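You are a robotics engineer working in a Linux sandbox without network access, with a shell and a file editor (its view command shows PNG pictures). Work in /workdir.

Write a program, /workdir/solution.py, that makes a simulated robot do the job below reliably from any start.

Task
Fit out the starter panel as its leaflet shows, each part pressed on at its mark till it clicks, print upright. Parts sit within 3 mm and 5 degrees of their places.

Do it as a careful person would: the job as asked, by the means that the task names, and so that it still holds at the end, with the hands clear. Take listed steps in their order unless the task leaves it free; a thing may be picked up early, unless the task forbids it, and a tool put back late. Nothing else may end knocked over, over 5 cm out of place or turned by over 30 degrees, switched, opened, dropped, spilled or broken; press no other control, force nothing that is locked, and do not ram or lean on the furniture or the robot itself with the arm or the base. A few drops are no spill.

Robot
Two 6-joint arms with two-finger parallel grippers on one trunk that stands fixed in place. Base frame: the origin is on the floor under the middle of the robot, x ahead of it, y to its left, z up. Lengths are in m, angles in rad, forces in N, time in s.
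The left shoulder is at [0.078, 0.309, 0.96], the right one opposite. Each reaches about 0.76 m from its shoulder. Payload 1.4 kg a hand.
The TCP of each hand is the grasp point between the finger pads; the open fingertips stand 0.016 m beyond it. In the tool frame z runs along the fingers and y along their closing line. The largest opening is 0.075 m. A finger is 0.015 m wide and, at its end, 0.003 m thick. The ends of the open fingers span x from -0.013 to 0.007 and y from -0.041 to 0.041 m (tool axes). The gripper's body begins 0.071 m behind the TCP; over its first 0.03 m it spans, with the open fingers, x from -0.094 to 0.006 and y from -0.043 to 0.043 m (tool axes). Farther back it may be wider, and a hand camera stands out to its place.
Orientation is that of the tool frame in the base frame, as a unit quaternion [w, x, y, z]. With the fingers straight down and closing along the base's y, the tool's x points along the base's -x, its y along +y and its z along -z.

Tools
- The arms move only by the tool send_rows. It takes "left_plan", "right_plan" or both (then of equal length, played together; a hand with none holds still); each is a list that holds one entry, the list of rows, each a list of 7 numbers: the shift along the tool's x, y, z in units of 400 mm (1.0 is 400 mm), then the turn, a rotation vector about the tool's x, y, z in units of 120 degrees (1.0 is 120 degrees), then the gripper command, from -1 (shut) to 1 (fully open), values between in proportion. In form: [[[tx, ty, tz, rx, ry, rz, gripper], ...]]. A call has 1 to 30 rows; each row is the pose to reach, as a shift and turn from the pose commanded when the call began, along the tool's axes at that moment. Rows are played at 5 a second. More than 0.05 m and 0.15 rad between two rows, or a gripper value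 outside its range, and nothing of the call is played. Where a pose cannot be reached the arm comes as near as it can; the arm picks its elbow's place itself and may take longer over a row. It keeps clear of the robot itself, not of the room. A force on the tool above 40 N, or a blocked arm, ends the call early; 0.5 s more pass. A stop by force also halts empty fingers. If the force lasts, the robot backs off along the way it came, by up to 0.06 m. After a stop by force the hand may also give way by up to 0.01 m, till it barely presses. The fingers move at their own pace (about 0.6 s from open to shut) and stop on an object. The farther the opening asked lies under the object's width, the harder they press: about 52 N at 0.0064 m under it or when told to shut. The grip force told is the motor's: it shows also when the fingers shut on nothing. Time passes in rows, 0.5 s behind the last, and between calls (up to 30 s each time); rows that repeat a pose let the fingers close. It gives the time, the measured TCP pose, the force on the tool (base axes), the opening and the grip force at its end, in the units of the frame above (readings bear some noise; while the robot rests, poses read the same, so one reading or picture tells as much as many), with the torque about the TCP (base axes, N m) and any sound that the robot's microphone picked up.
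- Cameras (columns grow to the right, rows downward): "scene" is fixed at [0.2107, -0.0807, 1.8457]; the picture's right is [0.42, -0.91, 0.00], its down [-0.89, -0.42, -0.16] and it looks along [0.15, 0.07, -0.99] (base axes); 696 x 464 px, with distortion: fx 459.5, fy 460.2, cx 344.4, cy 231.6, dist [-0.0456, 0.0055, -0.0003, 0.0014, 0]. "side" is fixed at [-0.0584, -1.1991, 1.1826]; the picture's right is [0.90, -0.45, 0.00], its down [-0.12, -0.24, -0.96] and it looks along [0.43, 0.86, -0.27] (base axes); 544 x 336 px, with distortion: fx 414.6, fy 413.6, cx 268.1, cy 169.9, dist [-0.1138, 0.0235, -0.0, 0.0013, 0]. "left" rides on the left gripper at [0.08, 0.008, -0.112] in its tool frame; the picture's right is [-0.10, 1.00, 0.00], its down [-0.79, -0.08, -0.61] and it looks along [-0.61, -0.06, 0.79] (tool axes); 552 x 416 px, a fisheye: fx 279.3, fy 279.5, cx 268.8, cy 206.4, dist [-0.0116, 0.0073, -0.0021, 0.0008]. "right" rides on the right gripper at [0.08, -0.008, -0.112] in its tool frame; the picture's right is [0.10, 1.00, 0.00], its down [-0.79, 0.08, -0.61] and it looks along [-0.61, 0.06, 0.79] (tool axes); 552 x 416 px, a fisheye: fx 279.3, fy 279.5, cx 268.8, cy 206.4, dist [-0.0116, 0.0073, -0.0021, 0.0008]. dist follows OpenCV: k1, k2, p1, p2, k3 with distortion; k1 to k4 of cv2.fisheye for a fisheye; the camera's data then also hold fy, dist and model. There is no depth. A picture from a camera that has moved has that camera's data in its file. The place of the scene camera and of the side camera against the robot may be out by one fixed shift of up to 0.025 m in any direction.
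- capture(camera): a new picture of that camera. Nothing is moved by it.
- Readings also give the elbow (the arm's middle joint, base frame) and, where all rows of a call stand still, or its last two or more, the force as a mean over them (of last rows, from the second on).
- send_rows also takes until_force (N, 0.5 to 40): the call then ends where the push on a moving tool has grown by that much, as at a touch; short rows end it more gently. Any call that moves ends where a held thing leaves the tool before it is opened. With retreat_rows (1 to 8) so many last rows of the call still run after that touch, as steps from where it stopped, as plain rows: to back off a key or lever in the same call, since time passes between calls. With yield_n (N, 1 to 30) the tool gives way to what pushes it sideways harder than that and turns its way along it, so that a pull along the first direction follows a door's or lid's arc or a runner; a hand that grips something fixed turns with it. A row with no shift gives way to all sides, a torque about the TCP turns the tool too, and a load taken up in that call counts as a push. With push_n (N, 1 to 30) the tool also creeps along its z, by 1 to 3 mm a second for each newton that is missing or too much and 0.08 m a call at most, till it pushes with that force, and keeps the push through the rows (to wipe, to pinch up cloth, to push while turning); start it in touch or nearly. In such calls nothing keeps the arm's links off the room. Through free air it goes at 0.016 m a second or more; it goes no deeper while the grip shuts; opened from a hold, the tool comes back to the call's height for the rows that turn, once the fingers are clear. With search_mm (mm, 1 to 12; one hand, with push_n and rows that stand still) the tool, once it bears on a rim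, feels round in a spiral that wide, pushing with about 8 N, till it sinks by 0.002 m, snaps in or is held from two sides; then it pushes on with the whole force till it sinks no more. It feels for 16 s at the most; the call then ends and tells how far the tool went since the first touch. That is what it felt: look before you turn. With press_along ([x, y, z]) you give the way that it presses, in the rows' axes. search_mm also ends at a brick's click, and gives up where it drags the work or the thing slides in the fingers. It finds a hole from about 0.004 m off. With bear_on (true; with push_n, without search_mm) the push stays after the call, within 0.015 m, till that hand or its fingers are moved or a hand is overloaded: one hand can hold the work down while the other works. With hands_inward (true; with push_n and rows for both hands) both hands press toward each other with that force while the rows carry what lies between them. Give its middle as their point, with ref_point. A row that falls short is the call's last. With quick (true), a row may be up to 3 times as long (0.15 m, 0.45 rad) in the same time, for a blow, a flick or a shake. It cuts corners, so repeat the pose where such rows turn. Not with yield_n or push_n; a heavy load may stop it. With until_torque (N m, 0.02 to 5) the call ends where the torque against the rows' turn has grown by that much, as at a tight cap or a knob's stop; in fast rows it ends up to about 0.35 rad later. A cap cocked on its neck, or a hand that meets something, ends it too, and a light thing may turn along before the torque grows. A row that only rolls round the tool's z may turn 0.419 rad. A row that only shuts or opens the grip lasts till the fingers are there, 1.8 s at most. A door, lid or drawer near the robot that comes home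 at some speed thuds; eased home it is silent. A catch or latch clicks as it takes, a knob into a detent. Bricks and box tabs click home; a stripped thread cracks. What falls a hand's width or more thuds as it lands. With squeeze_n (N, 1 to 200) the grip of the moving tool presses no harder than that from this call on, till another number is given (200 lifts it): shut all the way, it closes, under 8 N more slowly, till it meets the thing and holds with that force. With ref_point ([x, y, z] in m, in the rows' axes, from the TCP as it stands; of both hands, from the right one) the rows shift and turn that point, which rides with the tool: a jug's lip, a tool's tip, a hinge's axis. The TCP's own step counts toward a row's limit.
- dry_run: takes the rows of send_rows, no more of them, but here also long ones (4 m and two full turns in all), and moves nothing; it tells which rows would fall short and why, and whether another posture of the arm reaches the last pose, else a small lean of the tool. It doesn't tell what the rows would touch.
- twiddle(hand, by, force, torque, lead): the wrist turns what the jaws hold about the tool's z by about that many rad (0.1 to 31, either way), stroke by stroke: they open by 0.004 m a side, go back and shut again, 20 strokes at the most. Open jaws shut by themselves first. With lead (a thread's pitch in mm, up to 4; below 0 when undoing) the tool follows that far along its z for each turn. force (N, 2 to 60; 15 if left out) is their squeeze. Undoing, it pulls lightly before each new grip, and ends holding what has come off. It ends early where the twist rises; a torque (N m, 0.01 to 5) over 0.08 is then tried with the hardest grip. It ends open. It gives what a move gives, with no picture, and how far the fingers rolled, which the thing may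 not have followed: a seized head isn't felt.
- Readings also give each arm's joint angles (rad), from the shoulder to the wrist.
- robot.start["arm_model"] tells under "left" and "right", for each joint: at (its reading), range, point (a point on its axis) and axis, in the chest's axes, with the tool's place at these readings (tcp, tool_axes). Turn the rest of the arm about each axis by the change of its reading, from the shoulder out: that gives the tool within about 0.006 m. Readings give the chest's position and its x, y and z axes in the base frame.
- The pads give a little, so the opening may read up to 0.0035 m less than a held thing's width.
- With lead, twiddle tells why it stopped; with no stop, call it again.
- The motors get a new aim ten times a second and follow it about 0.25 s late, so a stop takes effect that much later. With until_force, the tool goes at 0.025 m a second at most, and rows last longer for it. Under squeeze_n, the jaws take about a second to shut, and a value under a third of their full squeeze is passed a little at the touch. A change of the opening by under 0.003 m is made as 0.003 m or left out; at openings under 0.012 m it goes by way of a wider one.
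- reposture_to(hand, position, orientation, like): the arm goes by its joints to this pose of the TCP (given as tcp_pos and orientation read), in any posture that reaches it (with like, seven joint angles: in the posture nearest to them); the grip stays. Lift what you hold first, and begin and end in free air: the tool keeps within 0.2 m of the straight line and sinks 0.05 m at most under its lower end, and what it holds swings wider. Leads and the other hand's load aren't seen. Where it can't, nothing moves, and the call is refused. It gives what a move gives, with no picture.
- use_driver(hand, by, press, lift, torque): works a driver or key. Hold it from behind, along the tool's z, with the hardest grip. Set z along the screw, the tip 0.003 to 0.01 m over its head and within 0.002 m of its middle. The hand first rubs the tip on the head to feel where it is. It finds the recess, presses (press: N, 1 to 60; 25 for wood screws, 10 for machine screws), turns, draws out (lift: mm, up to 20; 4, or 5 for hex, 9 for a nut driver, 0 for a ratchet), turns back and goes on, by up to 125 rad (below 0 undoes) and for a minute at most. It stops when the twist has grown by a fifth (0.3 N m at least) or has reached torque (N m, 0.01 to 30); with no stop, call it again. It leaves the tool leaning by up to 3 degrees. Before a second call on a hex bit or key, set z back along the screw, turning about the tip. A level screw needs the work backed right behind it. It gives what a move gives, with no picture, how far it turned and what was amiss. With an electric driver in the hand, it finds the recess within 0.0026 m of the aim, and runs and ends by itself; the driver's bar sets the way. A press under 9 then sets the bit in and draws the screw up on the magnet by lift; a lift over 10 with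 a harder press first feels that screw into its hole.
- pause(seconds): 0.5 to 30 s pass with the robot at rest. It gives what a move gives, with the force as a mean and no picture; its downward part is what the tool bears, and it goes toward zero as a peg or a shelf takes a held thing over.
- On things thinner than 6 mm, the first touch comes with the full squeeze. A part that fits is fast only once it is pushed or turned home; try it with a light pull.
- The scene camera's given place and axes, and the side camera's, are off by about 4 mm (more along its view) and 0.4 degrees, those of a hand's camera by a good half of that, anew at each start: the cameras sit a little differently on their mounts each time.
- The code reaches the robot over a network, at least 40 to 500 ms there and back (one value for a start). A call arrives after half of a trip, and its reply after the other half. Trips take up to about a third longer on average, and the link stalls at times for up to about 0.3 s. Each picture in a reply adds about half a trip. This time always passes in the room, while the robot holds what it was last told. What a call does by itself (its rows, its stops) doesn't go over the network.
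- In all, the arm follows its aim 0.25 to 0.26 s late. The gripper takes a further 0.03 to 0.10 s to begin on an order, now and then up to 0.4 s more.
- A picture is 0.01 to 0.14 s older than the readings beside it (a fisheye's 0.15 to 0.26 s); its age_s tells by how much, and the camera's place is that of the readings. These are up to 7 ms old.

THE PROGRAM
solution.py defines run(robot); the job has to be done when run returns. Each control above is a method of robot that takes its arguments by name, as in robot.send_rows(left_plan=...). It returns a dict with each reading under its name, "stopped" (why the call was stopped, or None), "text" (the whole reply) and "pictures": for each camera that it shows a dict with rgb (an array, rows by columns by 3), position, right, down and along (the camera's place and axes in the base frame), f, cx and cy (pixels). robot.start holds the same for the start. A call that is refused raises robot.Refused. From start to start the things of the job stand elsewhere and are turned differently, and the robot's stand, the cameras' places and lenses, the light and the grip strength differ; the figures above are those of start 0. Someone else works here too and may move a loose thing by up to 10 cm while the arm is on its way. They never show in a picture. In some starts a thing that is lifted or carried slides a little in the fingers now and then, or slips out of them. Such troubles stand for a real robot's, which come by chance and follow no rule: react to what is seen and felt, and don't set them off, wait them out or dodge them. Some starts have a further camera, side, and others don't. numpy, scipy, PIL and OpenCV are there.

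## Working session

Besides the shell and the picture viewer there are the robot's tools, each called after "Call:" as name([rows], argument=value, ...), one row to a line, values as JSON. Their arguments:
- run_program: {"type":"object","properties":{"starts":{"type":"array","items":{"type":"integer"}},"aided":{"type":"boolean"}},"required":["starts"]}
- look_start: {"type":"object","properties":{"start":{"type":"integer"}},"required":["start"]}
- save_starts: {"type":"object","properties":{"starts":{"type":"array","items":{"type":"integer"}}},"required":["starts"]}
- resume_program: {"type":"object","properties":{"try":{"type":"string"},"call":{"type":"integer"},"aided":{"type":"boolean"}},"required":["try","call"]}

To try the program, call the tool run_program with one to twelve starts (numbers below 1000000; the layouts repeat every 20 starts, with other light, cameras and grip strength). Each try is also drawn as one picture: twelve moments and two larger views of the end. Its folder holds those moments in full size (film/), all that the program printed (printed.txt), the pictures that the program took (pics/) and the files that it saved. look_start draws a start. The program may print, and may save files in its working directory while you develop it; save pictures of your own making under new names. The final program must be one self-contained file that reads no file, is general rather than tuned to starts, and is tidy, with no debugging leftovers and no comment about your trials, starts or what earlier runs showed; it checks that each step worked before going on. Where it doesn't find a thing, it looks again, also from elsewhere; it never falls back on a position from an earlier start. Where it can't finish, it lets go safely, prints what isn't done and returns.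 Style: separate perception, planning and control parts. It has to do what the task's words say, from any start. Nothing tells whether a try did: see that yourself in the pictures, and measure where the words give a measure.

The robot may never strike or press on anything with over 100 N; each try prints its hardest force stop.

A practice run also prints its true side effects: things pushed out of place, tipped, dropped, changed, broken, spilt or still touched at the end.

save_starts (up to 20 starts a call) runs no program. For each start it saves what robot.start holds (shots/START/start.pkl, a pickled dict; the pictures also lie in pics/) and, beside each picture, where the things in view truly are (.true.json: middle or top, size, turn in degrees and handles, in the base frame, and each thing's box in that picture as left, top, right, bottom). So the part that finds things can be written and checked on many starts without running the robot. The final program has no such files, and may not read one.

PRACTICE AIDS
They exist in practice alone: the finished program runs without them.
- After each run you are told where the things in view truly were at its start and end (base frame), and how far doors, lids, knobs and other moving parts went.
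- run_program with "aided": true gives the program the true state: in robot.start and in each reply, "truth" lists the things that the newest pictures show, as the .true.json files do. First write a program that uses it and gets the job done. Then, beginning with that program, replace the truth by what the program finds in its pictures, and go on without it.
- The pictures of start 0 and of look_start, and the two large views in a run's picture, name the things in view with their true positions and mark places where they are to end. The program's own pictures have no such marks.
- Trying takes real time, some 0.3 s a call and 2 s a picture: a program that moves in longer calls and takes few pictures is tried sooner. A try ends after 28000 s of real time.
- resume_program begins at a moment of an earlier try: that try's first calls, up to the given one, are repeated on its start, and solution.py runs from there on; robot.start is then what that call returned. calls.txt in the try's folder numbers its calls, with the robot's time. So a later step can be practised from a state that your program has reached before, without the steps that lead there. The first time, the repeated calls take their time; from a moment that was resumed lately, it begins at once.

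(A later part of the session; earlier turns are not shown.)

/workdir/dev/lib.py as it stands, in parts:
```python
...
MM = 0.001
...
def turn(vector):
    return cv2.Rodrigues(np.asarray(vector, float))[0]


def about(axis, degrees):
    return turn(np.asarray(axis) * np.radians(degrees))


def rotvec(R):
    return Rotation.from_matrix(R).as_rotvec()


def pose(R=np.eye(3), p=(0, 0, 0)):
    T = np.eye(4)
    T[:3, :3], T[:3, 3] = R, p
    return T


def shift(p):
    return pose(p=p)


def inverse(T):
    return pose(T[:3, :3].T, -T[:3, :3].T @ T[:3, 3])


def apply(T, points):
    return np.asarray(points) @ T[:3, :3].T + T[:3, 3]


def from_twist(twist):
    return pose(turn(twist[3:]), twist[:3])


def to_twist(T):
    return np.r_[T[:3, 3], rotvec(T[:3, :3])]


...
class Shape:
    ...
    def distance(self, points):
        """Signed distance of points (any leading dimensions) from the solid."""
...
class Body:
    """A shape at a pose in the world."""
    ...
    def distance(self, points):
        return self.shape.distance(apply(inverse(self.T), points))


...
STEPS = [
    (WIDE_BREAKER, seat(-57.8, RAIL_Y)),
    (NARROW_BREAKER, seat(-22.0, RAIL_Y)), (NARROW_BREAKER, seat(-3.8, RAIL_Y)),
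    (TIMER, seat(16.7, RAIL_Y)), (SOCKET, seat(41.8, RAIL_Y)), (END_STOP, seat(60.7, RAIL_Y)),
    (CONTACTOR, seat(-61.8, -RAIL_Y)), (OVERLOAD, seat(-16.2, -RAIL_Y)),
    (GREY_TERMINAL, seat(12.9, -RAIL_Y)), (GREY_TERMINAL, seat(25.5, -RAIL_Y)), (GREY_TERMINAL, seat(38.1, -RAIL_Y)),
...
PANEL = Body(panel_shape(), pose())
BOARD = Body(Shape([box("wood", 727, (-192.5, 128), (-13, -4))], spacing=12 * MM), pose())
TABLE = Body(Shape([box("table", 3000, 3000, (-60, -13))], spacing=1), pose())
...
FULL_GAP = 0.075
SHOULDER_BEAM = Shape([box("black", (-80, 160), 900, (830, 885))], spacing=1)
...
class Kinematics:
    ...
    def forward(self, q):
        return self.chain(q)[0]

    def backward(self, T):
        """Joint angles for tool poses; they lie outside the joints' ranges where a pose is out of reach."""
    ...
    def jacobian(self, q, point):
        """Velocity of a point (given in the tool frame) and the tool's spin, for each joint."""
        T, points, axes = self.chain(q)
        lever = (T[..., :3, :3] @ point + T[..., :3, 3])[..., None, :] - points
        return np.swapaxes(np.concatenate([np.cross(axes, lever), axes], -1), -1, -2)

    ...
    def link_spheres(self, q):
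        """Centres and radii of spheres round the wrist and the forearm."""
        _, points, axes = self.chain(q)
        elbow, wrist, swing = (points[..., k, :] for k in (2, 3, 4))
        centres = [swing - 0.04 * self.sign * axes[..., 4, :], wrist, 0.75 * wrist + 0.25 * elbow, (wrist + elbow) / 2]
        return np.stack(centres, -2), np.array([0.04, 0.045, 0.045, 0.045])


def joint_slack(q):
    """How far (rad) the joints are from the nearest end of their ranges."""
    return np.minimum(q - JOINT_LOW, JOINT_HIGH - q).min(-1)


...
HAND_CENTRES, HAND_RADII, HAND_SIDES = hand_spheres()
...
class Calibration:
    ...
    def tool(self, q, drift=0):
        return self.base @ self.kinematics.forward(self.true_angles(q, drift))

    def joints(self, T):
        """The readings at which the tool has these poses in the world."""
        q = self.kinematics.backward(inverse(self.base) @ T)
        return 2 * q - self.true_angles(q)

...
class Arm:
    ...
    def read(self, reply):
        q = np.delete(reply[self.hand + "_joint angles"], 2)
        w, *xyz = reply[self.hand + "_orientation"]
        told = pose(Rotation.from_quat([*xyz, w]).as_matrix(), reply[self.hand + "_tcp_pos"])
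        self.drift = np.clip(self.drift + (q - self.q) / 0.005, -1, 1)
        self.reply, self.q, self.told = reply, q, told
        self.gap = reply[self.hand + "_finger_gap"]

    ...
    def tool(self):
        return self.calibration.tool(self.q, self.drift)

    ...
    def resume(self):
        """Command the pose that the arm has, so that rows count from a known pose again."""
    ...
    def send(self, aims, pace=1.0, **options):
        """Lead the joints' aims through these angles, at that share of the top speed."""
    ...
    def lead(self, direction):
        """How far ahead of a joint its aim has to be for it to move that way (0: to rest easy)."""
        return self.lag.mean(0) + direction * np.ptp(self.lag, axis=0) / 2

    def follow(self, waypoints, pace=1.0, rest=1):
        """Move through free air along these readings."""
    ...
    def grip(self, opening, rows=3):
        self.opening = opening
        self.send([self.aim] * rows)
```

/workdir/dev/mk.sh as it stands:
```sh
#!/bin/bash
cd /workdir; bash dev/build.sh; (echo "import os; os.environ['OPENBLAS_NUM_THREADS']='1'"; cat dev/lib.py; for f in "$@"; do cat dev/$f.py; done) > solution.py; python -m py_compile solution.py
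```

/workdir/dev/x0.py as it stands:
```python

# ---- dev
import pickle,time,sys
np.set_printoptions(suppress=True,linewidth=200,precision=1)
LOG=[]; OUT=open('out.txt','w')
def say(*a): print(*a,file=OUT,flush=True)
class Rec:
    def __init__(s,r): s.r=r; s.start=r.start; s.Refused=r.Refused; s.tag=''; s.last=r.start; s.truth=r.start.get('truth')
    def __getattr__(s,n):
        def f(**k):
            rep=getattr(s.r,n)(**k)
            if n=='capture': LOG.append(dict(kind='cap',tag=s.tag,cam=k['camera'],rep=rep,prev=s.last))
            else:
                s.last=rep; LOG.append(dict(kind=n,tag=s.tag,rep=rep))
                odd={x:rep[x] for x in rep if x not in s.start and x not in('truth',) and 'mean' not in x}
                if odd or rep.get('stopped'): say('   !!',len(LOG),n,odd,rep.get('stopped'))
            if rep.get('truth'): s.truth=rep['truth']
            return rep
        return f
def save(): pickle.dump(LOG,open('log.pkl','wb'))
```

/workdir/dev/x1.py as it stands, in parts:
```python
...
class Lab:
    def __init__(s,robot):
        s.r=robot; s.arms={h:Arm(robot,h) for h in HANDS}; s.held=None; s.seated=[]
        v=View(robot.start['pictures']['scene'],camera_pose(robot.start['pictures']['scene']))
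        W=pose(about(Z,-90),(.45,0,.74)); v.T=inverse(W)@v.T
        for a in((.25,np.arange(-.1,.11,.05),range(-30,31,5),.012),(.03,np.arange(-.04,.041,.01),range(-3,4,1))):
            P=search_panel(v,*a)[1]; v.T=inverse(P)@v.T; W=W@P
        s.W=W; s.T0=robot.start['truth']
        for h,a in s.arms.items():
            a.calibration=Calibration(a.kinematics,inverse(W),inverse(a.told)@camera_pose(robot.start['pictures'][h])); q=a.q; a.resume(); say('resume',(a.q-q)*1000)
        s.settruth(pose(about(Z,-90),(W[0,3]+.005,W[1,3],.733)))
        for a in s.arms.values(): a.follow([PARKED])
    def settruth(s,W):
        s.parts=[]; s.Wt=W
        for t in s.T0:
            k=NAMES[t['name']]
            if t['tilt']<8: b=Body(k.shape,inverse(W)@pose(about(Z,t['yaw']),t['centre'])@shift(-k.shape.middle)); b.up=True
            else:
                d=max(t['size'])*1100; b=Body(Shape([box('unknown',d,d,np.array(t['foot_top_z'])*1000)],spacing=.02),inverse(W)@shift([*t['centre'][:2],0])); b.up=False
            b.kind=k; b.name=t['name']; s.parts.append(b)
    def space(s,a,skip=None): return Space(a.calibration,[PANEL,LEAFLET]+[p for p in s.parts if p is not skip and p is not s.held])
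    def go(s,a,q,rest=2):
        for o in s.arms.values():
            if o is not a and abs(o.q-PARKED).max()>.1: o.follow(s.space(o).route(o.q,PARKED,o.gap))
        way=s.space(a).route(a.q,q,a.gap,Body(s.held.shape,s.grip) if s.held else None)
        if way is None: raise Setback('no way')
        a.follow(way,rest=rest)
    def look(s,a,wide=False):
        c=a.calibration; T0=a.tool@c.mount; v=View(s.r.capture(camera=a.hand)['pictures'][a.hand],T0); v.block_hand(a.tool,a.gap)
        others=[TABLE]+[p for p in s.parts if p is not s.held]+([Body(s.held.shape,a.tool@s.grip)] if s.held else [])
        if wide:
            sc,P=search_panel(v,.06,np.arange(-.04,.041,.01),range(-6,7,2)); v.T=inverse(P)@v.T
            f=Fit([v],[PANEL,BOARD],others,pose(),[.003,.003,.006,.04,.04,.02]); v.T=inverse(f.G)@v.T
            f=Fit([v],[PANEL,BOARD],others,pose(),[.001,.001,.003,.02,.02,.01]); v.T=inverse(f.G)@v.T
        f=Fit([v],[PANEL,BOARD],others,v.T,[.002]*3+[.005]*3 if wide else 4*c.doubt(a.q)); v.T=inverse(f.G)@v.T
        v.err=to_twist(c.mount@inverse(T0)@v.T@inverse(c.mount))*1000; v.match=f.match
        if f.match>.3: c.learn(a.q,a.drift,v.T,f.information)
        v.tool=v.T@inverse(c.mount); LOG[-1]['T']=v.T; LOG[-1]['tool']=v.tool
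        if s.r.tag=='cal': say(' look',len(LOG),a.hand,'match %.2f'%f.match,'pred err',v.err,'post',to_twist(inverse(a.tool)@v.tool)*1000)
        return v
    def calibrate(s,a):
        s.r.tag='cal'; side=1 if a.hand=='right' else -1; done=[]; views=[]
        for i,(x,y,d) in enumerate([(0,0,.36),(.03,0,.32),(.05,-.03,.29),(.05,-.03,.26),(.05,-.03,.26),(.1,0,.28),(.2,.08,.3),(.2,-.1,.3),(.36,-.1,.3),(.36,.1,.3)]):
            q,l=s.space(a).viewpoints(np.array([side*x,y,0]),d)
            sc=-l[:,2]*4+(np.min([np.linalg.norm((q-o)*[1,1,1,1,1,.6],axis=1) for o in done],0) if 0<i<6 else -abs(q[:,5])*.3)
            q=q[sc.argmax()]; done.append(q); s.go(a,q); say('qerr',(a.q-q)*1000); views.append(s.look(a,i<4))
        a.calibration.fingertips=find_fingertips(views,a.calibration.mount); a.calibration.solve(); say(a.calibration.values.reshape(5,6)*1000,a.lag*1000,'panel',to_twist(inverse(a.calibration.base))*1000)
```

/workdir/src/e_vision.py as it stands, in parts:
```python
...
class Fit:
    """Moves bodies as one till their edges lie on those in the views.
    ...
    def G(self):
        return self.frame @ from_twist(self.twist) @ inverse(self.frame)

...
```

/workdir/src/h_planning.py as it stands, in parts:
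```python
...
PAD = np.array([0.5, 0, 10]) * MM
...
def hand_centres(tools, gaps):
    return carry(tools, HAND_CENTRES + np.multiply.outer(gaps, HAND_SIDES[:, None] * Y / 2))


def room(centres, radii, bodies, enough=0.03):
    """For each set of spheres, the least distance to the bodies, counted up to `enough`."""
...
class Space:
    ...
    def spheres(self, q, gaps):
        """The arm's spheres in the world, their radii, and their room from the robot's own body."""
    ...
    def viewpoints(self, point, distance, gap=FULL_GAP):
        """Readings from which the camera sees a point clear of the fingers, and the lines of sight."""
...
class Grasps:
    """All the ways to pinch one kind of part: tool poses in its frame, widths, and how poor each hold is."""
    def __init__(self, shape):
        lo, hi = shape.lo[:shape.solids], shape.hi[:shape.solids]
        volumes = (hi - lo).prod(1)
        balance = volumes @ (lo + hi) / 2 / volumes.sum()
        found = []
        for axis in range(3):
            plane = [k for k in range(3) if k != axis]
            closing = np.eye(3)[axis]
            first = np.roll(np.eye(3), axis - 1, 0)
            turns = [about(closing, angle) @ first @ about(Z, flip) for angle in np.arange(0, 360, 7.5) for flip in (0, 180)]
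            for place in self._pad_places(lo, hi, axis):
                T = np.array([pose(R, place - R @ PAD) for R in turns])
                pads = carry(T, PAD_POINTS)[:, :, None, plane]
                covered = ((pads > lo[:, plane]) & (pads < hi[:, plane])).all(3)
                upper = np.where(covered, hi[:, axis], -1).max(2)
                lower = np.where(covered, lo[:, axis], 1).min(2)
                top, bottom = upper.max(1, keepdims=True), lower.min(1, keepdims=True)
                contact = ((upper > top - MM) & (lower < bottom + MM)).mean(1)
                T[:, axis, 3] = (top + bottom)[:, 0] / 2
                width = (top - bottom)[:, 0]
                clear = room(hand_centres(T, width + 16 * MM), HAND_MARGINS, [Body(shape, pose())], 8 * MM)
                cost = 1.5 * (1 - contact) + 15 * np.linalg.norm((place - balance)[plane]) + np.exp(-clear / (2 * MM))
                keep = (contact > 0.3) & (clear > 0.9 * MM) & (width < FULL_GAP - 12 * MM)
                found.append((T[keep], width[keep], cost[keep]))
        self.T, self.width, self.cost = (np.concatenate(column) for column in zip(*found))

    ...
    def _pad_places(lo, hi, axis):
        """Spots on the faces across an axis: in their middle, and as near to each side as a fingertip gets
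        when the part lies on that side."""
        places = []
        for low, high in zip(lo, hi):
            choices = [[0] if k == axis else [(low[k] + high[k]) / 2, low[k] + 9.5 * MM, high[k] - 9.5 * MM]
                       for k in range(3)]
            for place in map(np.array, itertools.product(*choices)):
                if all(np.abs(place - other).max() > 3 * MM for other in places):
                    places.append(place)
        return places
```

```bash
cd /workdir && cat runs/007_start4/out.txt
```

```text
resume [0. 0. 0. 0. 0. 0.]
resume [0. 0. 0. 0. 0. 0.]
   !! 3 send_rows {"left joints allow a turn about the tool's z of": [2.094, -2.094]} None
   !! 4 send_rows {"right joints allow a turn about the tool's z of": [2.094, -2.094]} None
   !! 5 send_rows {"left joints allow a turn about the tool's z of": [1.396, -2.618]} None
qerr [ 6.5  4.7 -7.6  9.5 -1.1 -2.8]
 look 6 left match 0.82 pred err [ -6.9  11.2 -30.1  18.8  30.   -0.8] post [-0.1  0.1 -0.   0.5  0.4  0. ]
   !! 7 send_rows {"left joints allow a turn about the tool's z of": [3.316, -0.873]} None
   !! 8 send_rows {"left joints allow a turn about the tool's z of": [4.014, -0.175]} None
qerr [ 3.6 -5.5 -5.   7.6  3.1  1.2]
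 look 9 left match 0.70 pred err [-3.1  1.4 -1.1  9.4 27.6  9.1] post [-0.6  0.3  0.3  1.4  4.2 -0.6]
   !! 10 send_rows {"left joints allow a turn about the tool's z of": [4.014, 0.0]} None
qerr [ 0.7  1.6  6.4 -0.5 -2.6 -1.2]
 look 11 left match 0.86 pred err [ 3.6 -4.2 -5.3  4.8 -6.3 -3.5] post [ 1.6 -0.1 -2.3  1.3 -9.  -1.6]
   !! 12 send_rows {"left joints allow a turn about the tool's z of": [1.745, -2.443]} None
   !! 13 send_rows {"left joints allow a turn about the tool's z of": [0.175, -4.014]} None
qerr [-1.  -6.6  3.   3.   2.7  0. ]
 look 14 left match 0.83 pred err [  2.8   1.2  -0.5   5.9  -7.7 -12.3] post [ 0.6  0.4 -0.1  1.  -2.2 -4.9]
   !! 15 send_rows {"left joints allow a turn about the tool's z of": [2.443, -1.571]} None
   !! 16 send_rows {"left joints allow a turn about the tool's z of": [3.142, -1.047]} None
qerr [-0.6  5.1 -0.9  2.2 -1.3 -2.1]
 look 17 left match 0.82 pred err [ 0.7  1.8 -0.4 -5.1 -8.   2.1] post [ 0.1  0.6 -0.3 -2.5 -3.8  0.8]
   !! 18 send_rows {"left joints allow a turn about the tool's z of": [0.873, -3.316]} None
   !! 19 send_rows {"left joints allow a turn about the tool's z of": [0.349, -3.84]} None
qerr [ 0.7  5.8 -2.6  1.4 -0.7 -1. ]
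 look 20 left match 0.81 pred err [-0.1 -0.6  1.1  9.7 -3.  -0.7] post [-0.1  0.   0.6  3.2 -0.5 -0.7]
   !! 21 send_rows {"left joints allow a turn about the tool's z of": [1.92, -2.269]} None
qerr [-4.3  2.   0.3  0.4  0.4 -1.7]
 look 22 left match 0.76 pred err [ 1.9  0.3 -1.2 -4.9 -1.3 -0. ] post [ 0.5  0.  -0.8 -2.1 -0.8  0.1]
   !! 23 send_rows {"left joints allow a turn about the tool's z of": [2.094, -2.094]} None
qerr [ -0.4   7.9 -12.6   6.2   1.   -1.4]
 look 24 left match 0.82 pred err [ 0.2 -0.2  1.  -1.8 -2.8 -3.7] post [ 0.3 -0.2  0.8 -0.9 -2.  -2.6]
   !! 25 send_rows {"left joints allow a turn about the tool's z of": [1.92, -2.269]} None
qerr [-4.7  8.1 -4.1 -4.9  6.9 -1.2]
 look 26 left match 0.69 pred err [-1.3 -0.7 -0.   7.5 -3.4  3.3] post [-0.6 -0.3  0.1  4.7 -2.3  2. ]
   !! 27 send_rows {"left joints allow a turn about the tool's z of": [1.571, -2.443]} None
qerr [ 6.6 -1.7 13.7 -9.1 -3.5  2.5]
 look 28 left match 0.69 pred err [-0.   0.7 -1.3  3.3 -6.1  1.2] post [ 0.1  0.4 -1.   2.3 -4.2  1. ]
[[ 11.1   6.9  34.7   5.6   3.8   6.6]
 [-13.4   8.3   4.6  26.3 -21.8  -8.9]
 [  1.6   0.9  -0.8   1.8  -1.7   0.7]
 [  0.   -0.4  -1.3   3.8  -1.4   0. ]
 [  2.7   0.1   0.1   1.8   2.2   2.8]] [[ -5.6 -24.3 -15.6 -14.  -12.4 -10.1]
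 [  5.4  21.7  15.7  12.5  11.6  12. ]] panel [  388.8    -1.1   735.3    -7.4     1.3 -1559.9]
   !! 29 send_rows {"left joints allow a turn about the tool's z of": [2.094, -2.094]} None
   !! 30 send_rows {"right joints allow a turn about the tool's z of": [2.269, -1.92]} None
qerr [ 5.4  8.3  3.2 -0.4  0.4 -2.1]
 look 31 right match 0.82 pred err [  5.3 -11.7 -29.2   4.4  -3.7 -44.7] post [-0.  -0.  -0.  -0.   0.1 -0.3]
   !! 32 send_rows {"right joints allow a turn about the tool's z of": [0.524, -3.84]} None
   !! 33 send_rows {"right joints allow a turn about the tool's z of": [0.175, -4.014]} None
qerr [  3.4   2.1   4.9 -11.5   2.5   2.1]
 look 34 right match 0.76 pred err [  1.4   5.3 -10.2  -6.    4.   -9.1] post [ 0.1  0.1 -0.2  0.3 -0.5 -0.3]
   !! 35 send_rows {"right joints allow a turn about the tool's z of": [0.0, -4.014]} None
qerr [ 1.1  6.8  8.3 -1.  -2.   3.4]
 look 36 right match 0.86 pred err [ -0.6   6.2  -5.4 -16.5   8.8   1.6] post [ 0.1  0.  -1.4 -2.3 -2.5  0.2]
   !! 37 send_rows {"right joints allow a turn about the tool's z of": [2.443, -1.92]} None
   !! 38 send_rows {"right joints allow a turn about the tool's z of": [3.84, -0.349]} None
qerr [-0.4 -2.3  2.8 -6.1  4.3  0.5]
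 look 39 right match 0.87 pred err [  1.4   2.8   2.3 -10.7  -1.4   2.5] post [ 0.2  0.1  0.6 -1.3  0.2  1.5]
   !! 40 send_rows {"right joints allow a turn about the tool's z of": [1.571, -2.443]} None
   !! 41 send_rows {"right joints allow a turn about the tool's z of": [1.047, -3.142]} None
qerr [-0.8  3.5 -2.4  3.2 -2.6 -3.6]
 look 42 right match 0.83 pred err [-1.8 -2.4  0.1 11.9 -6.8  2.6] post [-0.5 -1.  -0.3  5.2 -4.5  0.5]
   !! 43 send_rows {"right joints allow a turn about the tool's z of": [3.491, -0.698]} None
   !! 44 send_rows {"right joints allow a turn about the tool's z of": [3.84, -0.175]} None
qerr [-0.1  3.5 -1.3  0.4 -2.   0.5]
 look 45 right match 0.87 pred err [ -1.1  -0.1   1.8 -10.2  -2.8   6.1] post [-0.8 -0.4  1.1 -4.2 -0.2  4.4]
   !! 46 send_rows {"right joints allow a turn about the tool's z of": [2.094, -2.094]} None
qerr [ -0.6  11.3 -20.4  11.    2.3   3.5]
 look 47 right match 0.81 pred err [-0.7  0.2 -1.7  0.9 -7.4  0.1] post [ 0.   0.2 -1.1  1.2 -3.6  0. ]
   !! 48 send_rows {"right joints allow a turn about the tool's z of": [2.094, -2.094]} None
qerr [  5.8  14.9 -16.8  12.5  -4.   -0.1]
 look 49 right match 0.80 pred err [ -0.8  -0.2   0.9   7.3 -10.5   4.4] post [-0.2  0.1  0.9  4.6 -7.2  3.2]
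   !! 50 send_rows {"right joints allow a turn about the tool's z of": [2.269, -1.92]} None
qerr [-7.5  1.8 -4.4  6.3  9.1 -2.7]
 look 51 right match 0.61 pred err [ -0.7   1.1   0.4 -11.1  -2.1   0. ] post [-0.4  0.5  0.5 -6.9 -1.5  0.1]
   !! 52 send_rows {"right joints allow a turn about the tool's z of": [2.967, -1.222]} None
qerr [ 1.1 -6.4 12.5 -8.6 -1.5  0.7]
 look 53 right match 0.67 pred err [-1.4 -0.1 -1.2 -6.  -4.9  0.4] post [-0.7  0.  -1.  -4.1 -3.5  0.5]
[[ 16.5   7.7  39.6   8.5  -5.5   6.5]
 [  6.7   2.2  13.7 -17.8 -10.9 -25.2]
 [  1.2  -0.2   1.7  -4.9   4.8  -1.3]
 [  0.    0.3   0.1   7.   -3.7  -0. ]
 [  2.6   0.    0.2   4.    2.9   2.4]] [[ -5.1 -25.  -15.8 -11.5 -11.2  -9.8]
 [  6.6  19.6  15.8  10.6   9.9   9.9]] panel [  387.8     4.6   730.5    -2.4    11.  -1559.8]
   !! 54 send_rows {"right joints allow a turn about the tool's z of": [2.967, -1.222]} None
q [ 850.9  607.3 2028.8  506.  1571.4 -698.9] 0.8711546995218655
   !! 55 send_rows {"right joints allow a turn about the tool's z of": [2.967, -1.396]} None
   !! 56 send_rows {"right joints allow a turn about the tool's z of": [2.967, -1.222]} None
tip [ 3.7 -2.2  3.2] [-0.5 -0.4  3. ]
   !! 57 send_rows {"right joints allow a turn about the tool's z of": [2.967, -1.396]} None
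0 tip [ 2.6 -1.8  3.1] dq [  1.1 -12.3   6.2   9.   -2.4  -3.1] aim-q [-1.1 12.3 -6.2 -9.   2.4  3.1] F [ 2.2 -1.1  1.5] tau [ 2.8 -1.3 -8.7 -6.9 -1.4 -0.7]
   seen [ 2.6 -0.3  2.1] [ 0.  -1.4  1.  10.5  2.3 -1.4] 0.7
   !! 59 send_rows {"right joints allow a turn about the tool's z of": [2.967, -1.396]} None
3 tip [ 1.6 -1.2  2.9] dq [  1.1 -12.3   6.2   4.   -4.4  -3.1] aim-q [ -1.1  23.1  -1.  -14.2  -4.1   3.1] F [ 2.2 -3.   4.9] tau [ -0.9   6.3  -8.9 -10.6   0.2  -1.4]
   !! 60 send_rows {"right joints allow a turn about the tool's z of": [2.967, -1.396]} None
6 tip [ 1.7 -1.7  2.3] dq [  2.1 -10.3   6.2   4.   -4.4  -3.1] aim-q [ -2.1  31.9   4.1 -24.3 -12.7   3.1] F [ 2.1 -2.4  5.9] tau [ 0.  10.1 -5.5 -9.8 -0.3 -1. ]
   !! 61 send_rows {"right joints allow a turn about the tool's z of": [2.967, -1.396]} None
9 tip [ 1.4 -1.4  2.2] dq [  1.1 -10.3   6.2   2.   -5.4  -3.1] aim-q [ -1.1  42.7   9.3 -32.5 -20.2   3.1] F [ 1.2 -1.7  9.9] tau [-0.3 24.1  4.9 -8.3 -1.4 -0.9]
   !! 62 send_rows {"right joints allow a turn about the tool's z of": [2.967, -1.396]} None
12 tip [ 1.6 -1.8  1.7] dq [ 2.1 -8.3  6.2  2.  -5.4 -3.1] aim-q [ -2.1  51.5  14.4 -42.6 -28.7   3.1] F [ 2.9 -2.3 14.6] tau [  2.3  34.9   5.3 -13.   -3.7  -1. ]
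   seen [1.9 0.4 1.9] [ 0.4 -2.  -0.3 12.9  2.3 -0.8] 0.7
   !! 64 send_rows {"right joints allow a turn about the tool's z of": [2.967, -1.396]} None
16 tip [ 1.3 -2.1  1.6] dq [ 2.1 -8.3  6.2  2.  -7.4 -1.1] aim-q [ -2.1  65.9  21.3 -56.1 -38.1   1.1] F [ 2.2 -3.  17.3] tau [ -1.   43.9  10.3 -12.7  -2.3  -1.1]
   !! 65 send_rows {"right joints allow a turn about the tool's z of": [2.967, -1.396]} None
20 tip [ 0.9 -1.7  1.6] dq [ 2.1 -7.3  4.2  4.  -7.4 -1.1] aim-q [ -2.1  79.3  30.2 -71.7 -49.4   1.1] F [ 3.1 -2.9 21.8] tau [  1.2  55.7  14.1 -15.6  -4.7  -1. ]
   !! 66 send_rows {"right joints allow a turn about the tool's z of": [2.967, -1.396]} None
25 tip [ 1.2 -1.9  1. ] dq [ 2.1 -5.3  4.2  2.  -7.4 -1.1] aim-q [ -2.1  95.3  38.8 -86.6 -63.7   1.1] F [ 1.  -2.  25.3] tau [ -1.4  69.7  27.3 -12.2  -4.7  -0.6]
   seen [1.8 0.4 1.8] [ 0.6 -2.1 -0.8 14.4  3.9 -1.3] 0.7
   !! 68 send_rows {"right joints allow a turn about the tool's z of": [2.967, -1.396]} None
20 tip [ 0.9 -1.7  1.6] dq [ 2.1 -7.3  4.2  4.  -7.4 -1.1] aim-q [ -2.1  79.3  30.2 -71.7 -49.4   1.1] F [ 2.9 -3.1 20.3] tau [ -0.1  51.1  11.7 -15.4  -5.2  -0.7]
   !! 69 send_rows {"right joints allow a turn about the tool's z of": [2.967, -1.396]} None
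10 tip [ 1.  -1.3  1.9] dq [ 1.1 -8.3  4.2  5.  -5.4 -3.1] aim-q [ -1.1  44.3  13.  -38.8 -23.    3.1] F [ 2.7 -2.3 10.6] tau [  1.4  24.5   0.9 -10.7  -3.2  -0.8]
   !! 70 send_rows {"right joints allow a turn about the tool's z of": [2.967, -1.396]} None
0 tip [ 0.8 -0.4  2.7] dq [ -0.9 -10.3   3.2   7.   -2.4  -3.1] aim-q [ 0.9 10.3 -3.2 -7.   2.4  3.1] F [ 2.2 -2.7  4.2] tau [-0.4  5.7 -8.  -8.9 -0.9 -1.1]
   seen [1.9 0.4 1.9] [ 1.1 -0.8  0.8  8.3  6.  -2.3] 0.7
   !! 72 send_rows {"right joints allow a turn about the tool's z of": [2.967, -1.396]} None
q [ 787.   386.8 2478.  -152.9 1682.9  265.1] 0.42199057462266154
   !! 73 send_rows {"right joints allow a turn about the tool's z of": [1.745, -1.92]} None
   !! 74 send_rows {'right hand out of reach, approached as far as the arm can': "row 1 (row 1: the arm would meet the robot's body; short by 0.004 m and 0.0 rad)", "right joints allow a turn about the tool's z of": [0.0, -1.92]} None
```

```bash
cd /workdir && python - <<'E'
s=open('src/h_planning.py').read()
s=s.replace("keep = (contact > 0.3) & (clear > 0.9 * MM) & (width < FULL_GAP - 12 * MM)","keep = (contact > 0.3) & (clear > 0.9 * MM) & (width > 5 * MM) & (width < 60 * MM)")
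s=s.replace('''            turns = [about(closing, angle) @ first @ about(Z, flip) for angle in np.arange(0, 360, 7.5) for flip in (0, 180)]''','''            turns = [about(closing, angle) @ first @ about(Z, flip)
                     for angle in np.arange(0, 360, 7.5 if axis == 1 else 15) for flip in (0, 180)]''')
s=s.replace('''        for low, high in zip(lo, hi):
            choices''','''        for low, high in zip(lo, hi):
            if (high - low).prod() < 0.22 * (hi - lo).prod(1).max():
                continue
            choices''')
open('src/h_planning.py','w').write(s)
s=open('dev/x0.py').read()
s=s.replace("and 'mean' not in x}","and 'mean' not in x and 'allow' not in x}")
open('dev/x0.py','w').write(s)
s=open('dev/x1.py').read()
s=s.replace("say('qerr',(a.q-q)*1000); ","").replace("if s.r.tag=='cal': say","if f.match<.5: say").replace("; say('resume',(a.q-q)*1000)","")
s+='''
    def settle(s,a,q,point=PAD,tol=.0012,n=5):
        J=a.kinematics.jacobian(q,point)*np.array([1,1,1,.07,.07,.07])[:,None]; H=[]
        for i in range(n+1):
            e=q-a.q; H.append(np.linalg.norm(J@e)*1000)
            if H[-1]<tol*1000 or i==n: break
            best=None
            for m in itertools.product((0,1),repeat=6):
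                m=np.array(m,bool)
                if not m.any(): continue
                d=np.zeros(6); d[m]=np.linalg.lstsq(J[:,m],J@e)[0]
                c=((J@(e-d))**2).sum()+((J[:,m]*.003)**2).sum()
                if best is None or c<best[0]: best=(c,d)
            d=best[1]; q0=a.q; a.send([a.q+d+a.lead(np.sign(d))]*2); LOG[-1].update(step=d,q0=q0,q1=a.q,aim=a.aim,h=a.hand)
        say('   settle',np.array(H))
    def inhand(s,a,v,sg=1):
        b=Body(s.held.shape,v.tool@s.grip); f=Fit([v],[b],[PANEL,BOARD,TABLE]+[p for p in s.parts if p is not s.held],v.tool@shift(PAD),np.array([.002,.0007,.002,.015,.04,.015])*sg)
        s.grip=inverse(v.tool)@f.G@b.T; say('   inhand %.2f'%f.match,f.twist*1000,'sd',np.sqrt(np.diag(f.covariance))*1000,'panel %.2f'%v.match,v.err); LOG[-1].update(grip=s.grip,name=s.held.kind.name); return f.G@b.T
    def costs(s,a,G,T,part):
        sp=s.space(a,part); q=a.calibration.joints(T@G.T); sl=np.minimum(joint_slack(q),joint_slack(a.calibration.joints(shift(.06*Z)@T@G.T))); i=np.flatnonzero(sl>.12); c=np.full(len(q),np.inf)
        if not len(i): return c
        ce,ra,own=sp.spheres(q[i],G.width[i]+.012); g=room(ce,ra,[BOARD,TABLE]); o=np.minimum(own-.01,room(ce,ra,sp.obstacles))
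        c[i]=np.where((g>.0005)&(o>.001),np.exp(-g/.003)+2*np.exp(-o/.004)+2*np.exp(-sl[i]/.15)+2*(1+(T@G.T[i])[:,2,2]),np.inf); return c
    def pick(s,a,part,goal):
        c=a.calibration; G=Grasps(part.shape); s.r.tag='pick'
        q,l=s.space(a).viewpoints(part.middle,.22); s.go(a,q[(-l[:,2]*4-abs(q[:,5])*.3).argmax()]); v=s.look(a)
        f=Fit([v],[part],[BOARD,TABLE],shift(part.middle),[.007,.007,.002,.03,.03,.06]); part.T=f.G@part.T; say('PICK',part.name,'%.2f'%f.match,f.twist*1000)
        goals=[goal]+([goal@pose(about(Z,180))] if part.kind.symmetric else [])
        C=np.array([s.costs(a,G,g,part) for g in goals])+s.costs(a,G,part.T,part)+G.cost+(abs(G.T[:,1,1])<.5)*3
        k,i=np.unravel_index(C.argmin(),C.shape); say('   cost',C.min(),'pad',apply(G.T[i],PAD)*1000,'z',(goals[k]@G.T[i])[:3,2],'x',(goals[k]@G.T[i])[:3,0])
        if not np.isfinite(C.min()): return None
        a.opening=G.width[i]+.016; s.go(a,c.joints(shift(.05*Z)@part.T@G.T[i])); v=s.look(a)
        f=Fit([v],[part],[BOARD,TABLE],shift(part.middle),[.002,.002,.002,.02,.02,.02]); part.T=f.G@part.T; say('   again %.2f'%f.match,f.twist*1000)
        q=c.joints(a.tool@inverse(v.tool)@part.T@G.T[i]); a.follow([q],.4); s.settle(a,q,tol=.002,n=2)
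        a.grip(0,6); say('   gap',a.gap,G.width[i],a.reply[a.hand+'_grasp_force']); s.held=part; s.grip=inverse(G.T[i])
        a.follow([c.joints(shift(.06*Z)@part.T@G.T[i])],.4,2); s.inhand(a,s.look(a)); return goals[k]
    def off(s,a,goal,T=None): return to_twist(inverse(shift(goal[:3,3]))@(s.fix@a.tool@s.grip if T is None else T)@inverse(pose(goal[:3,:3])))*1000
    def see(s,a,goal,sg=.3):
        v=s.look(a); T=s.inhand(a,v,sg); s.fix=v.tool@inverse(a.tool); say('   seen',len(LOG)-1,s.off(a,goal))
    def qfor(s,a,goal,d): return a.calibration.joints(inverse(s.fix)@shift(np.array(d)*MM)@goal@inverse(s.grip))
    def push(s,a,goal,q,F):
        F=np.array(F,float) if np.ndim(F) else -F*Z
        tau=a.kinematics.jacobian(q,s.grip[:3,3])[:3].T@(a.calibration.base[:3,:3].T@F); ok=a.send([q+tau/a.STIFFNESS]*2,.3)
        say('   push',F,'off',s.off(a,goal),'F',a.force,a.gap); return 'click' in a.reply['text'] or not ok
    def release(s,a,goal):
        a.grip(min(a.gap+.014,.075),4); s.held.T=goal; s.held=None; a.follow([a.calibration.joints(shift(.06*Z)@a.tool)],.4,2); a.opening=.075
        if not a.aim_known: a.resume()
'''
open('dev/x1.py','w').write(s)
E
cat > dev/x3.py <<'E'
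def beam(L,a):
    rng=np.random.default_rng(1); K=a.kinematics; n=0
    def own(q):
        l,r=K.link_spheres(q); d=SHOULDER_BEAM.distance(np.concatenate([hand_centres(K.forward(q),.075),l],1))-np.r_[HAND_RADII,r]; return d.min(1),d.argmin(1)
    while n<40:
        T=pose(turn([*rng.normal(0,.45,2),0])@about(Z,rng.uniform(0,360))@about(X,180),[rng.uniform(.16,.25),rng.uniform(-.3,.1),rng.uniform(.74,.8)])
        q1=K.backward(T); q0=K.backward(shift(.09*X)@T)
        if min(joint_slack(q0),joint_slack(q1))<.1: continue
        qs=np.vstack([np.linspace(a.aim,q0-[0,.5,0,0,0,0],8)[1:],np.linspace(q0,q1,23)]); d,w=own(qs)
        if d[:8].min()<.035 or d[-1]>-.005: continue
        mv=inverse(K.forward(a.aim))@K.forward(qs); rows=np.c_[mv[:,:3,3]/.4,rotvec(mv[:,:3,:3])/np.radians(120),np.ones(30)]
        rep=L.r.r.dry_run(right_plan=[rows.tolist()]); n+=1
        import re; m=re.search(r'rows? (\d+)',rep['text']); i=int(m.group(1))-1 if m and 'body' in rep['text'] else None
        if n<3: say(rep['text'][:400])
        if i is None: say('beam none',round(d[-1]*1000),w[-1])
        else: say('beam',i,d[i-1:i+1]*1000,w[i],HAND_CENTRES[w[i]]*1000 if w[i]<len(HAND_CENTRES) else '')
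def run(robot):
    r=Rec(robot)
    try:
        L=Lab(r); beam(L,L.arms['right'])
        for a in L.arms.values(): L.calibrate(a)
        L.settruth(from_twist(np.mean([to_twist(inverse(a.calibration.base)) for a in L.arms.values()],0)*[1,1,0,0,0,0]+[0,0,.733,0,0,-np.pi/2]))
        for step,h,tries in((6,'left',[(1,4,6),(1,2.5,6),(1,0,28)]),(7,'right',[(8,0,28),(4,0,28),(1,0,28)]),(0,'left',[(1,-2.5,28),(1,0,28)]),(1,'left',[(3,0,28),(1,0,28)])):
            kind,goal=STEPS[step]; a=L.arms[h]; part=[p for p in L.parts if p.kind is kind and p.up and p not in L.seated][0]
            goal=L.pick(a,part,goal)
            if goal is None: continue
            L.fix=pose(); r.tag='ins'; L.go(a,L.qfor(a,goal,(12,0,60))); L.see(a,goal); a.follow([L.qfor(a,goal,(8,0,14))],.4,2); L.see(a,goal); done=False
            for dx,dy,Fm in tries:
                say('  TRY',dx,dy); q=L.qfor(a,goal,(dx,dy,10)); a.follow([q],.3); L.settle(a,q,L.grip[:3,3]); L.see(a,goal)
                q=L.qfor(a,goal,(dx,dy,1)); a.follow([q],.15); say('   down',L.off(a,goal),a.force)
                for F in(3,6,10,14,18,23,28):
                    if F>Fm: break
                    done=L.push(a,goal,q,F)
                    if F==6: L.see(a,goal)
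                    if done: say(a.reply['text']); break
                L.see(a,goal)
                if done:
                    L.push(a,goal,a.q,0); q=a.q; L.see(a,goal); L.push(a,goal,q,(-7,0,0)); L.see(a,goal); L.push(a,goal,q,(7,0,0)); L.see(a,goal); L.push(a,goal,q,(-7,0,0)); L.push(a,goal,q,-5); L.see(a,goal); break
            L.push(a,goal,a.q,0); L.release(a,goal); L.seated.append(part)
    except Exception:
        import traceback; say(traceback.format_exc())
    finally: save()
E
bash dev/mk.sh x0 x1 x3
```

```text
(no output)
```

Call:
run_program(starts=[4], aided=true)

```text
start 4: the program ran to its end; ended at 365 s after 311 calls; force stops 0; side effects: none; picture: runs/008_start4/film.png
truly, at the start (base frame, m): wide breaker middle [0.458, 0.19, 0.766], turned -90.0 degrees; narrow breaker middle [0.458, 0.325, 0.766], turned -90.0 degrees; narrow breaker middle [0.338, 0.325, 0.766], turned -90.0 degrees; blue timer middle [0.436, 0.4, 0.736], turned 90.0 degrees; relay socket middle [0.323, 0.408, 0.733], turned -83.0 degrees; end stop middle [0.253, -0.22, 0.734], turned -81.0 degrees; rail contactor middle [0.338, 0.185, 0.768], turned -90.0 degrees; overload relay middle [0.473, -0.18, 0.765], turned -90.0 degrees; grey terminal middle [0.383, -0.165, 0.75], turned -90.0 degrees; grey terminal middle [0.383, -0.265, 0.75], turned -90.0 degrees; grey terminal middle [0.231, -0.172, 0.735], turned 147.0 degrees; blue terminal middle [0.286, -0.375, 0.734], turned -90.0 degrees; green terminal middle [0.319, -0.159, 0.735], turned -66.0 degrees; end stop middle [0.243, -0.269, 0.734], turned -117.0 degrees; orange relay middle [0.485, -0.407, 0.73], turned -62.0 degrees; black contact block middle [0.473, -0.258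, 0.745], turned -90.0 degrees
truly, at the end (base frame, m): wide breaker middle [0.465, 0.057, 0.774], turned -90.0 degrees; narrow breaker middle [0.465, 0.018, 0.774], turned -91.0 degrees; narrow breaker middle [0.338, 0.325, 0.766], turned -90.0 degrees; blue timer middle [0.436, 0.401, 0.736], turned 90.0 degrees; relay socket middle [0.323, 0.408, 0.733], turned -83.0 degrees; end stop middle [0.253, -0.22, 0.734], turned -83.0 degrees; rail contactor middle [0.321, 0.061, 0.776], turned -90.0 degrees; overload relay middle [0.321, 0.011, 0.773], turned -90.0 degrees; grey terminal middle [0.383, -0.165, 0.75], turned -90.0 degrees; grey terminal middle [0.383, -0.265, 0.75], turned -90.0 degrees; grey terminal middle [0.231, -0.172, 0.735], turned 165.0 degrees; blue terminal middle [0.286, -0.376, 0.733], turned -90.0 degrees; green terminal middle [0.319, -0.159, 0.735], turned -77.0 degrees; end stop middle [0.243, -0.269, 0.734], turned -117.0 degrees; orange relay middle [0.485, -0.407, 0.73], turned -62.0 degrees; black contact block middle [0.473, -0.258, 0.745], turned -90.0 degrees
```

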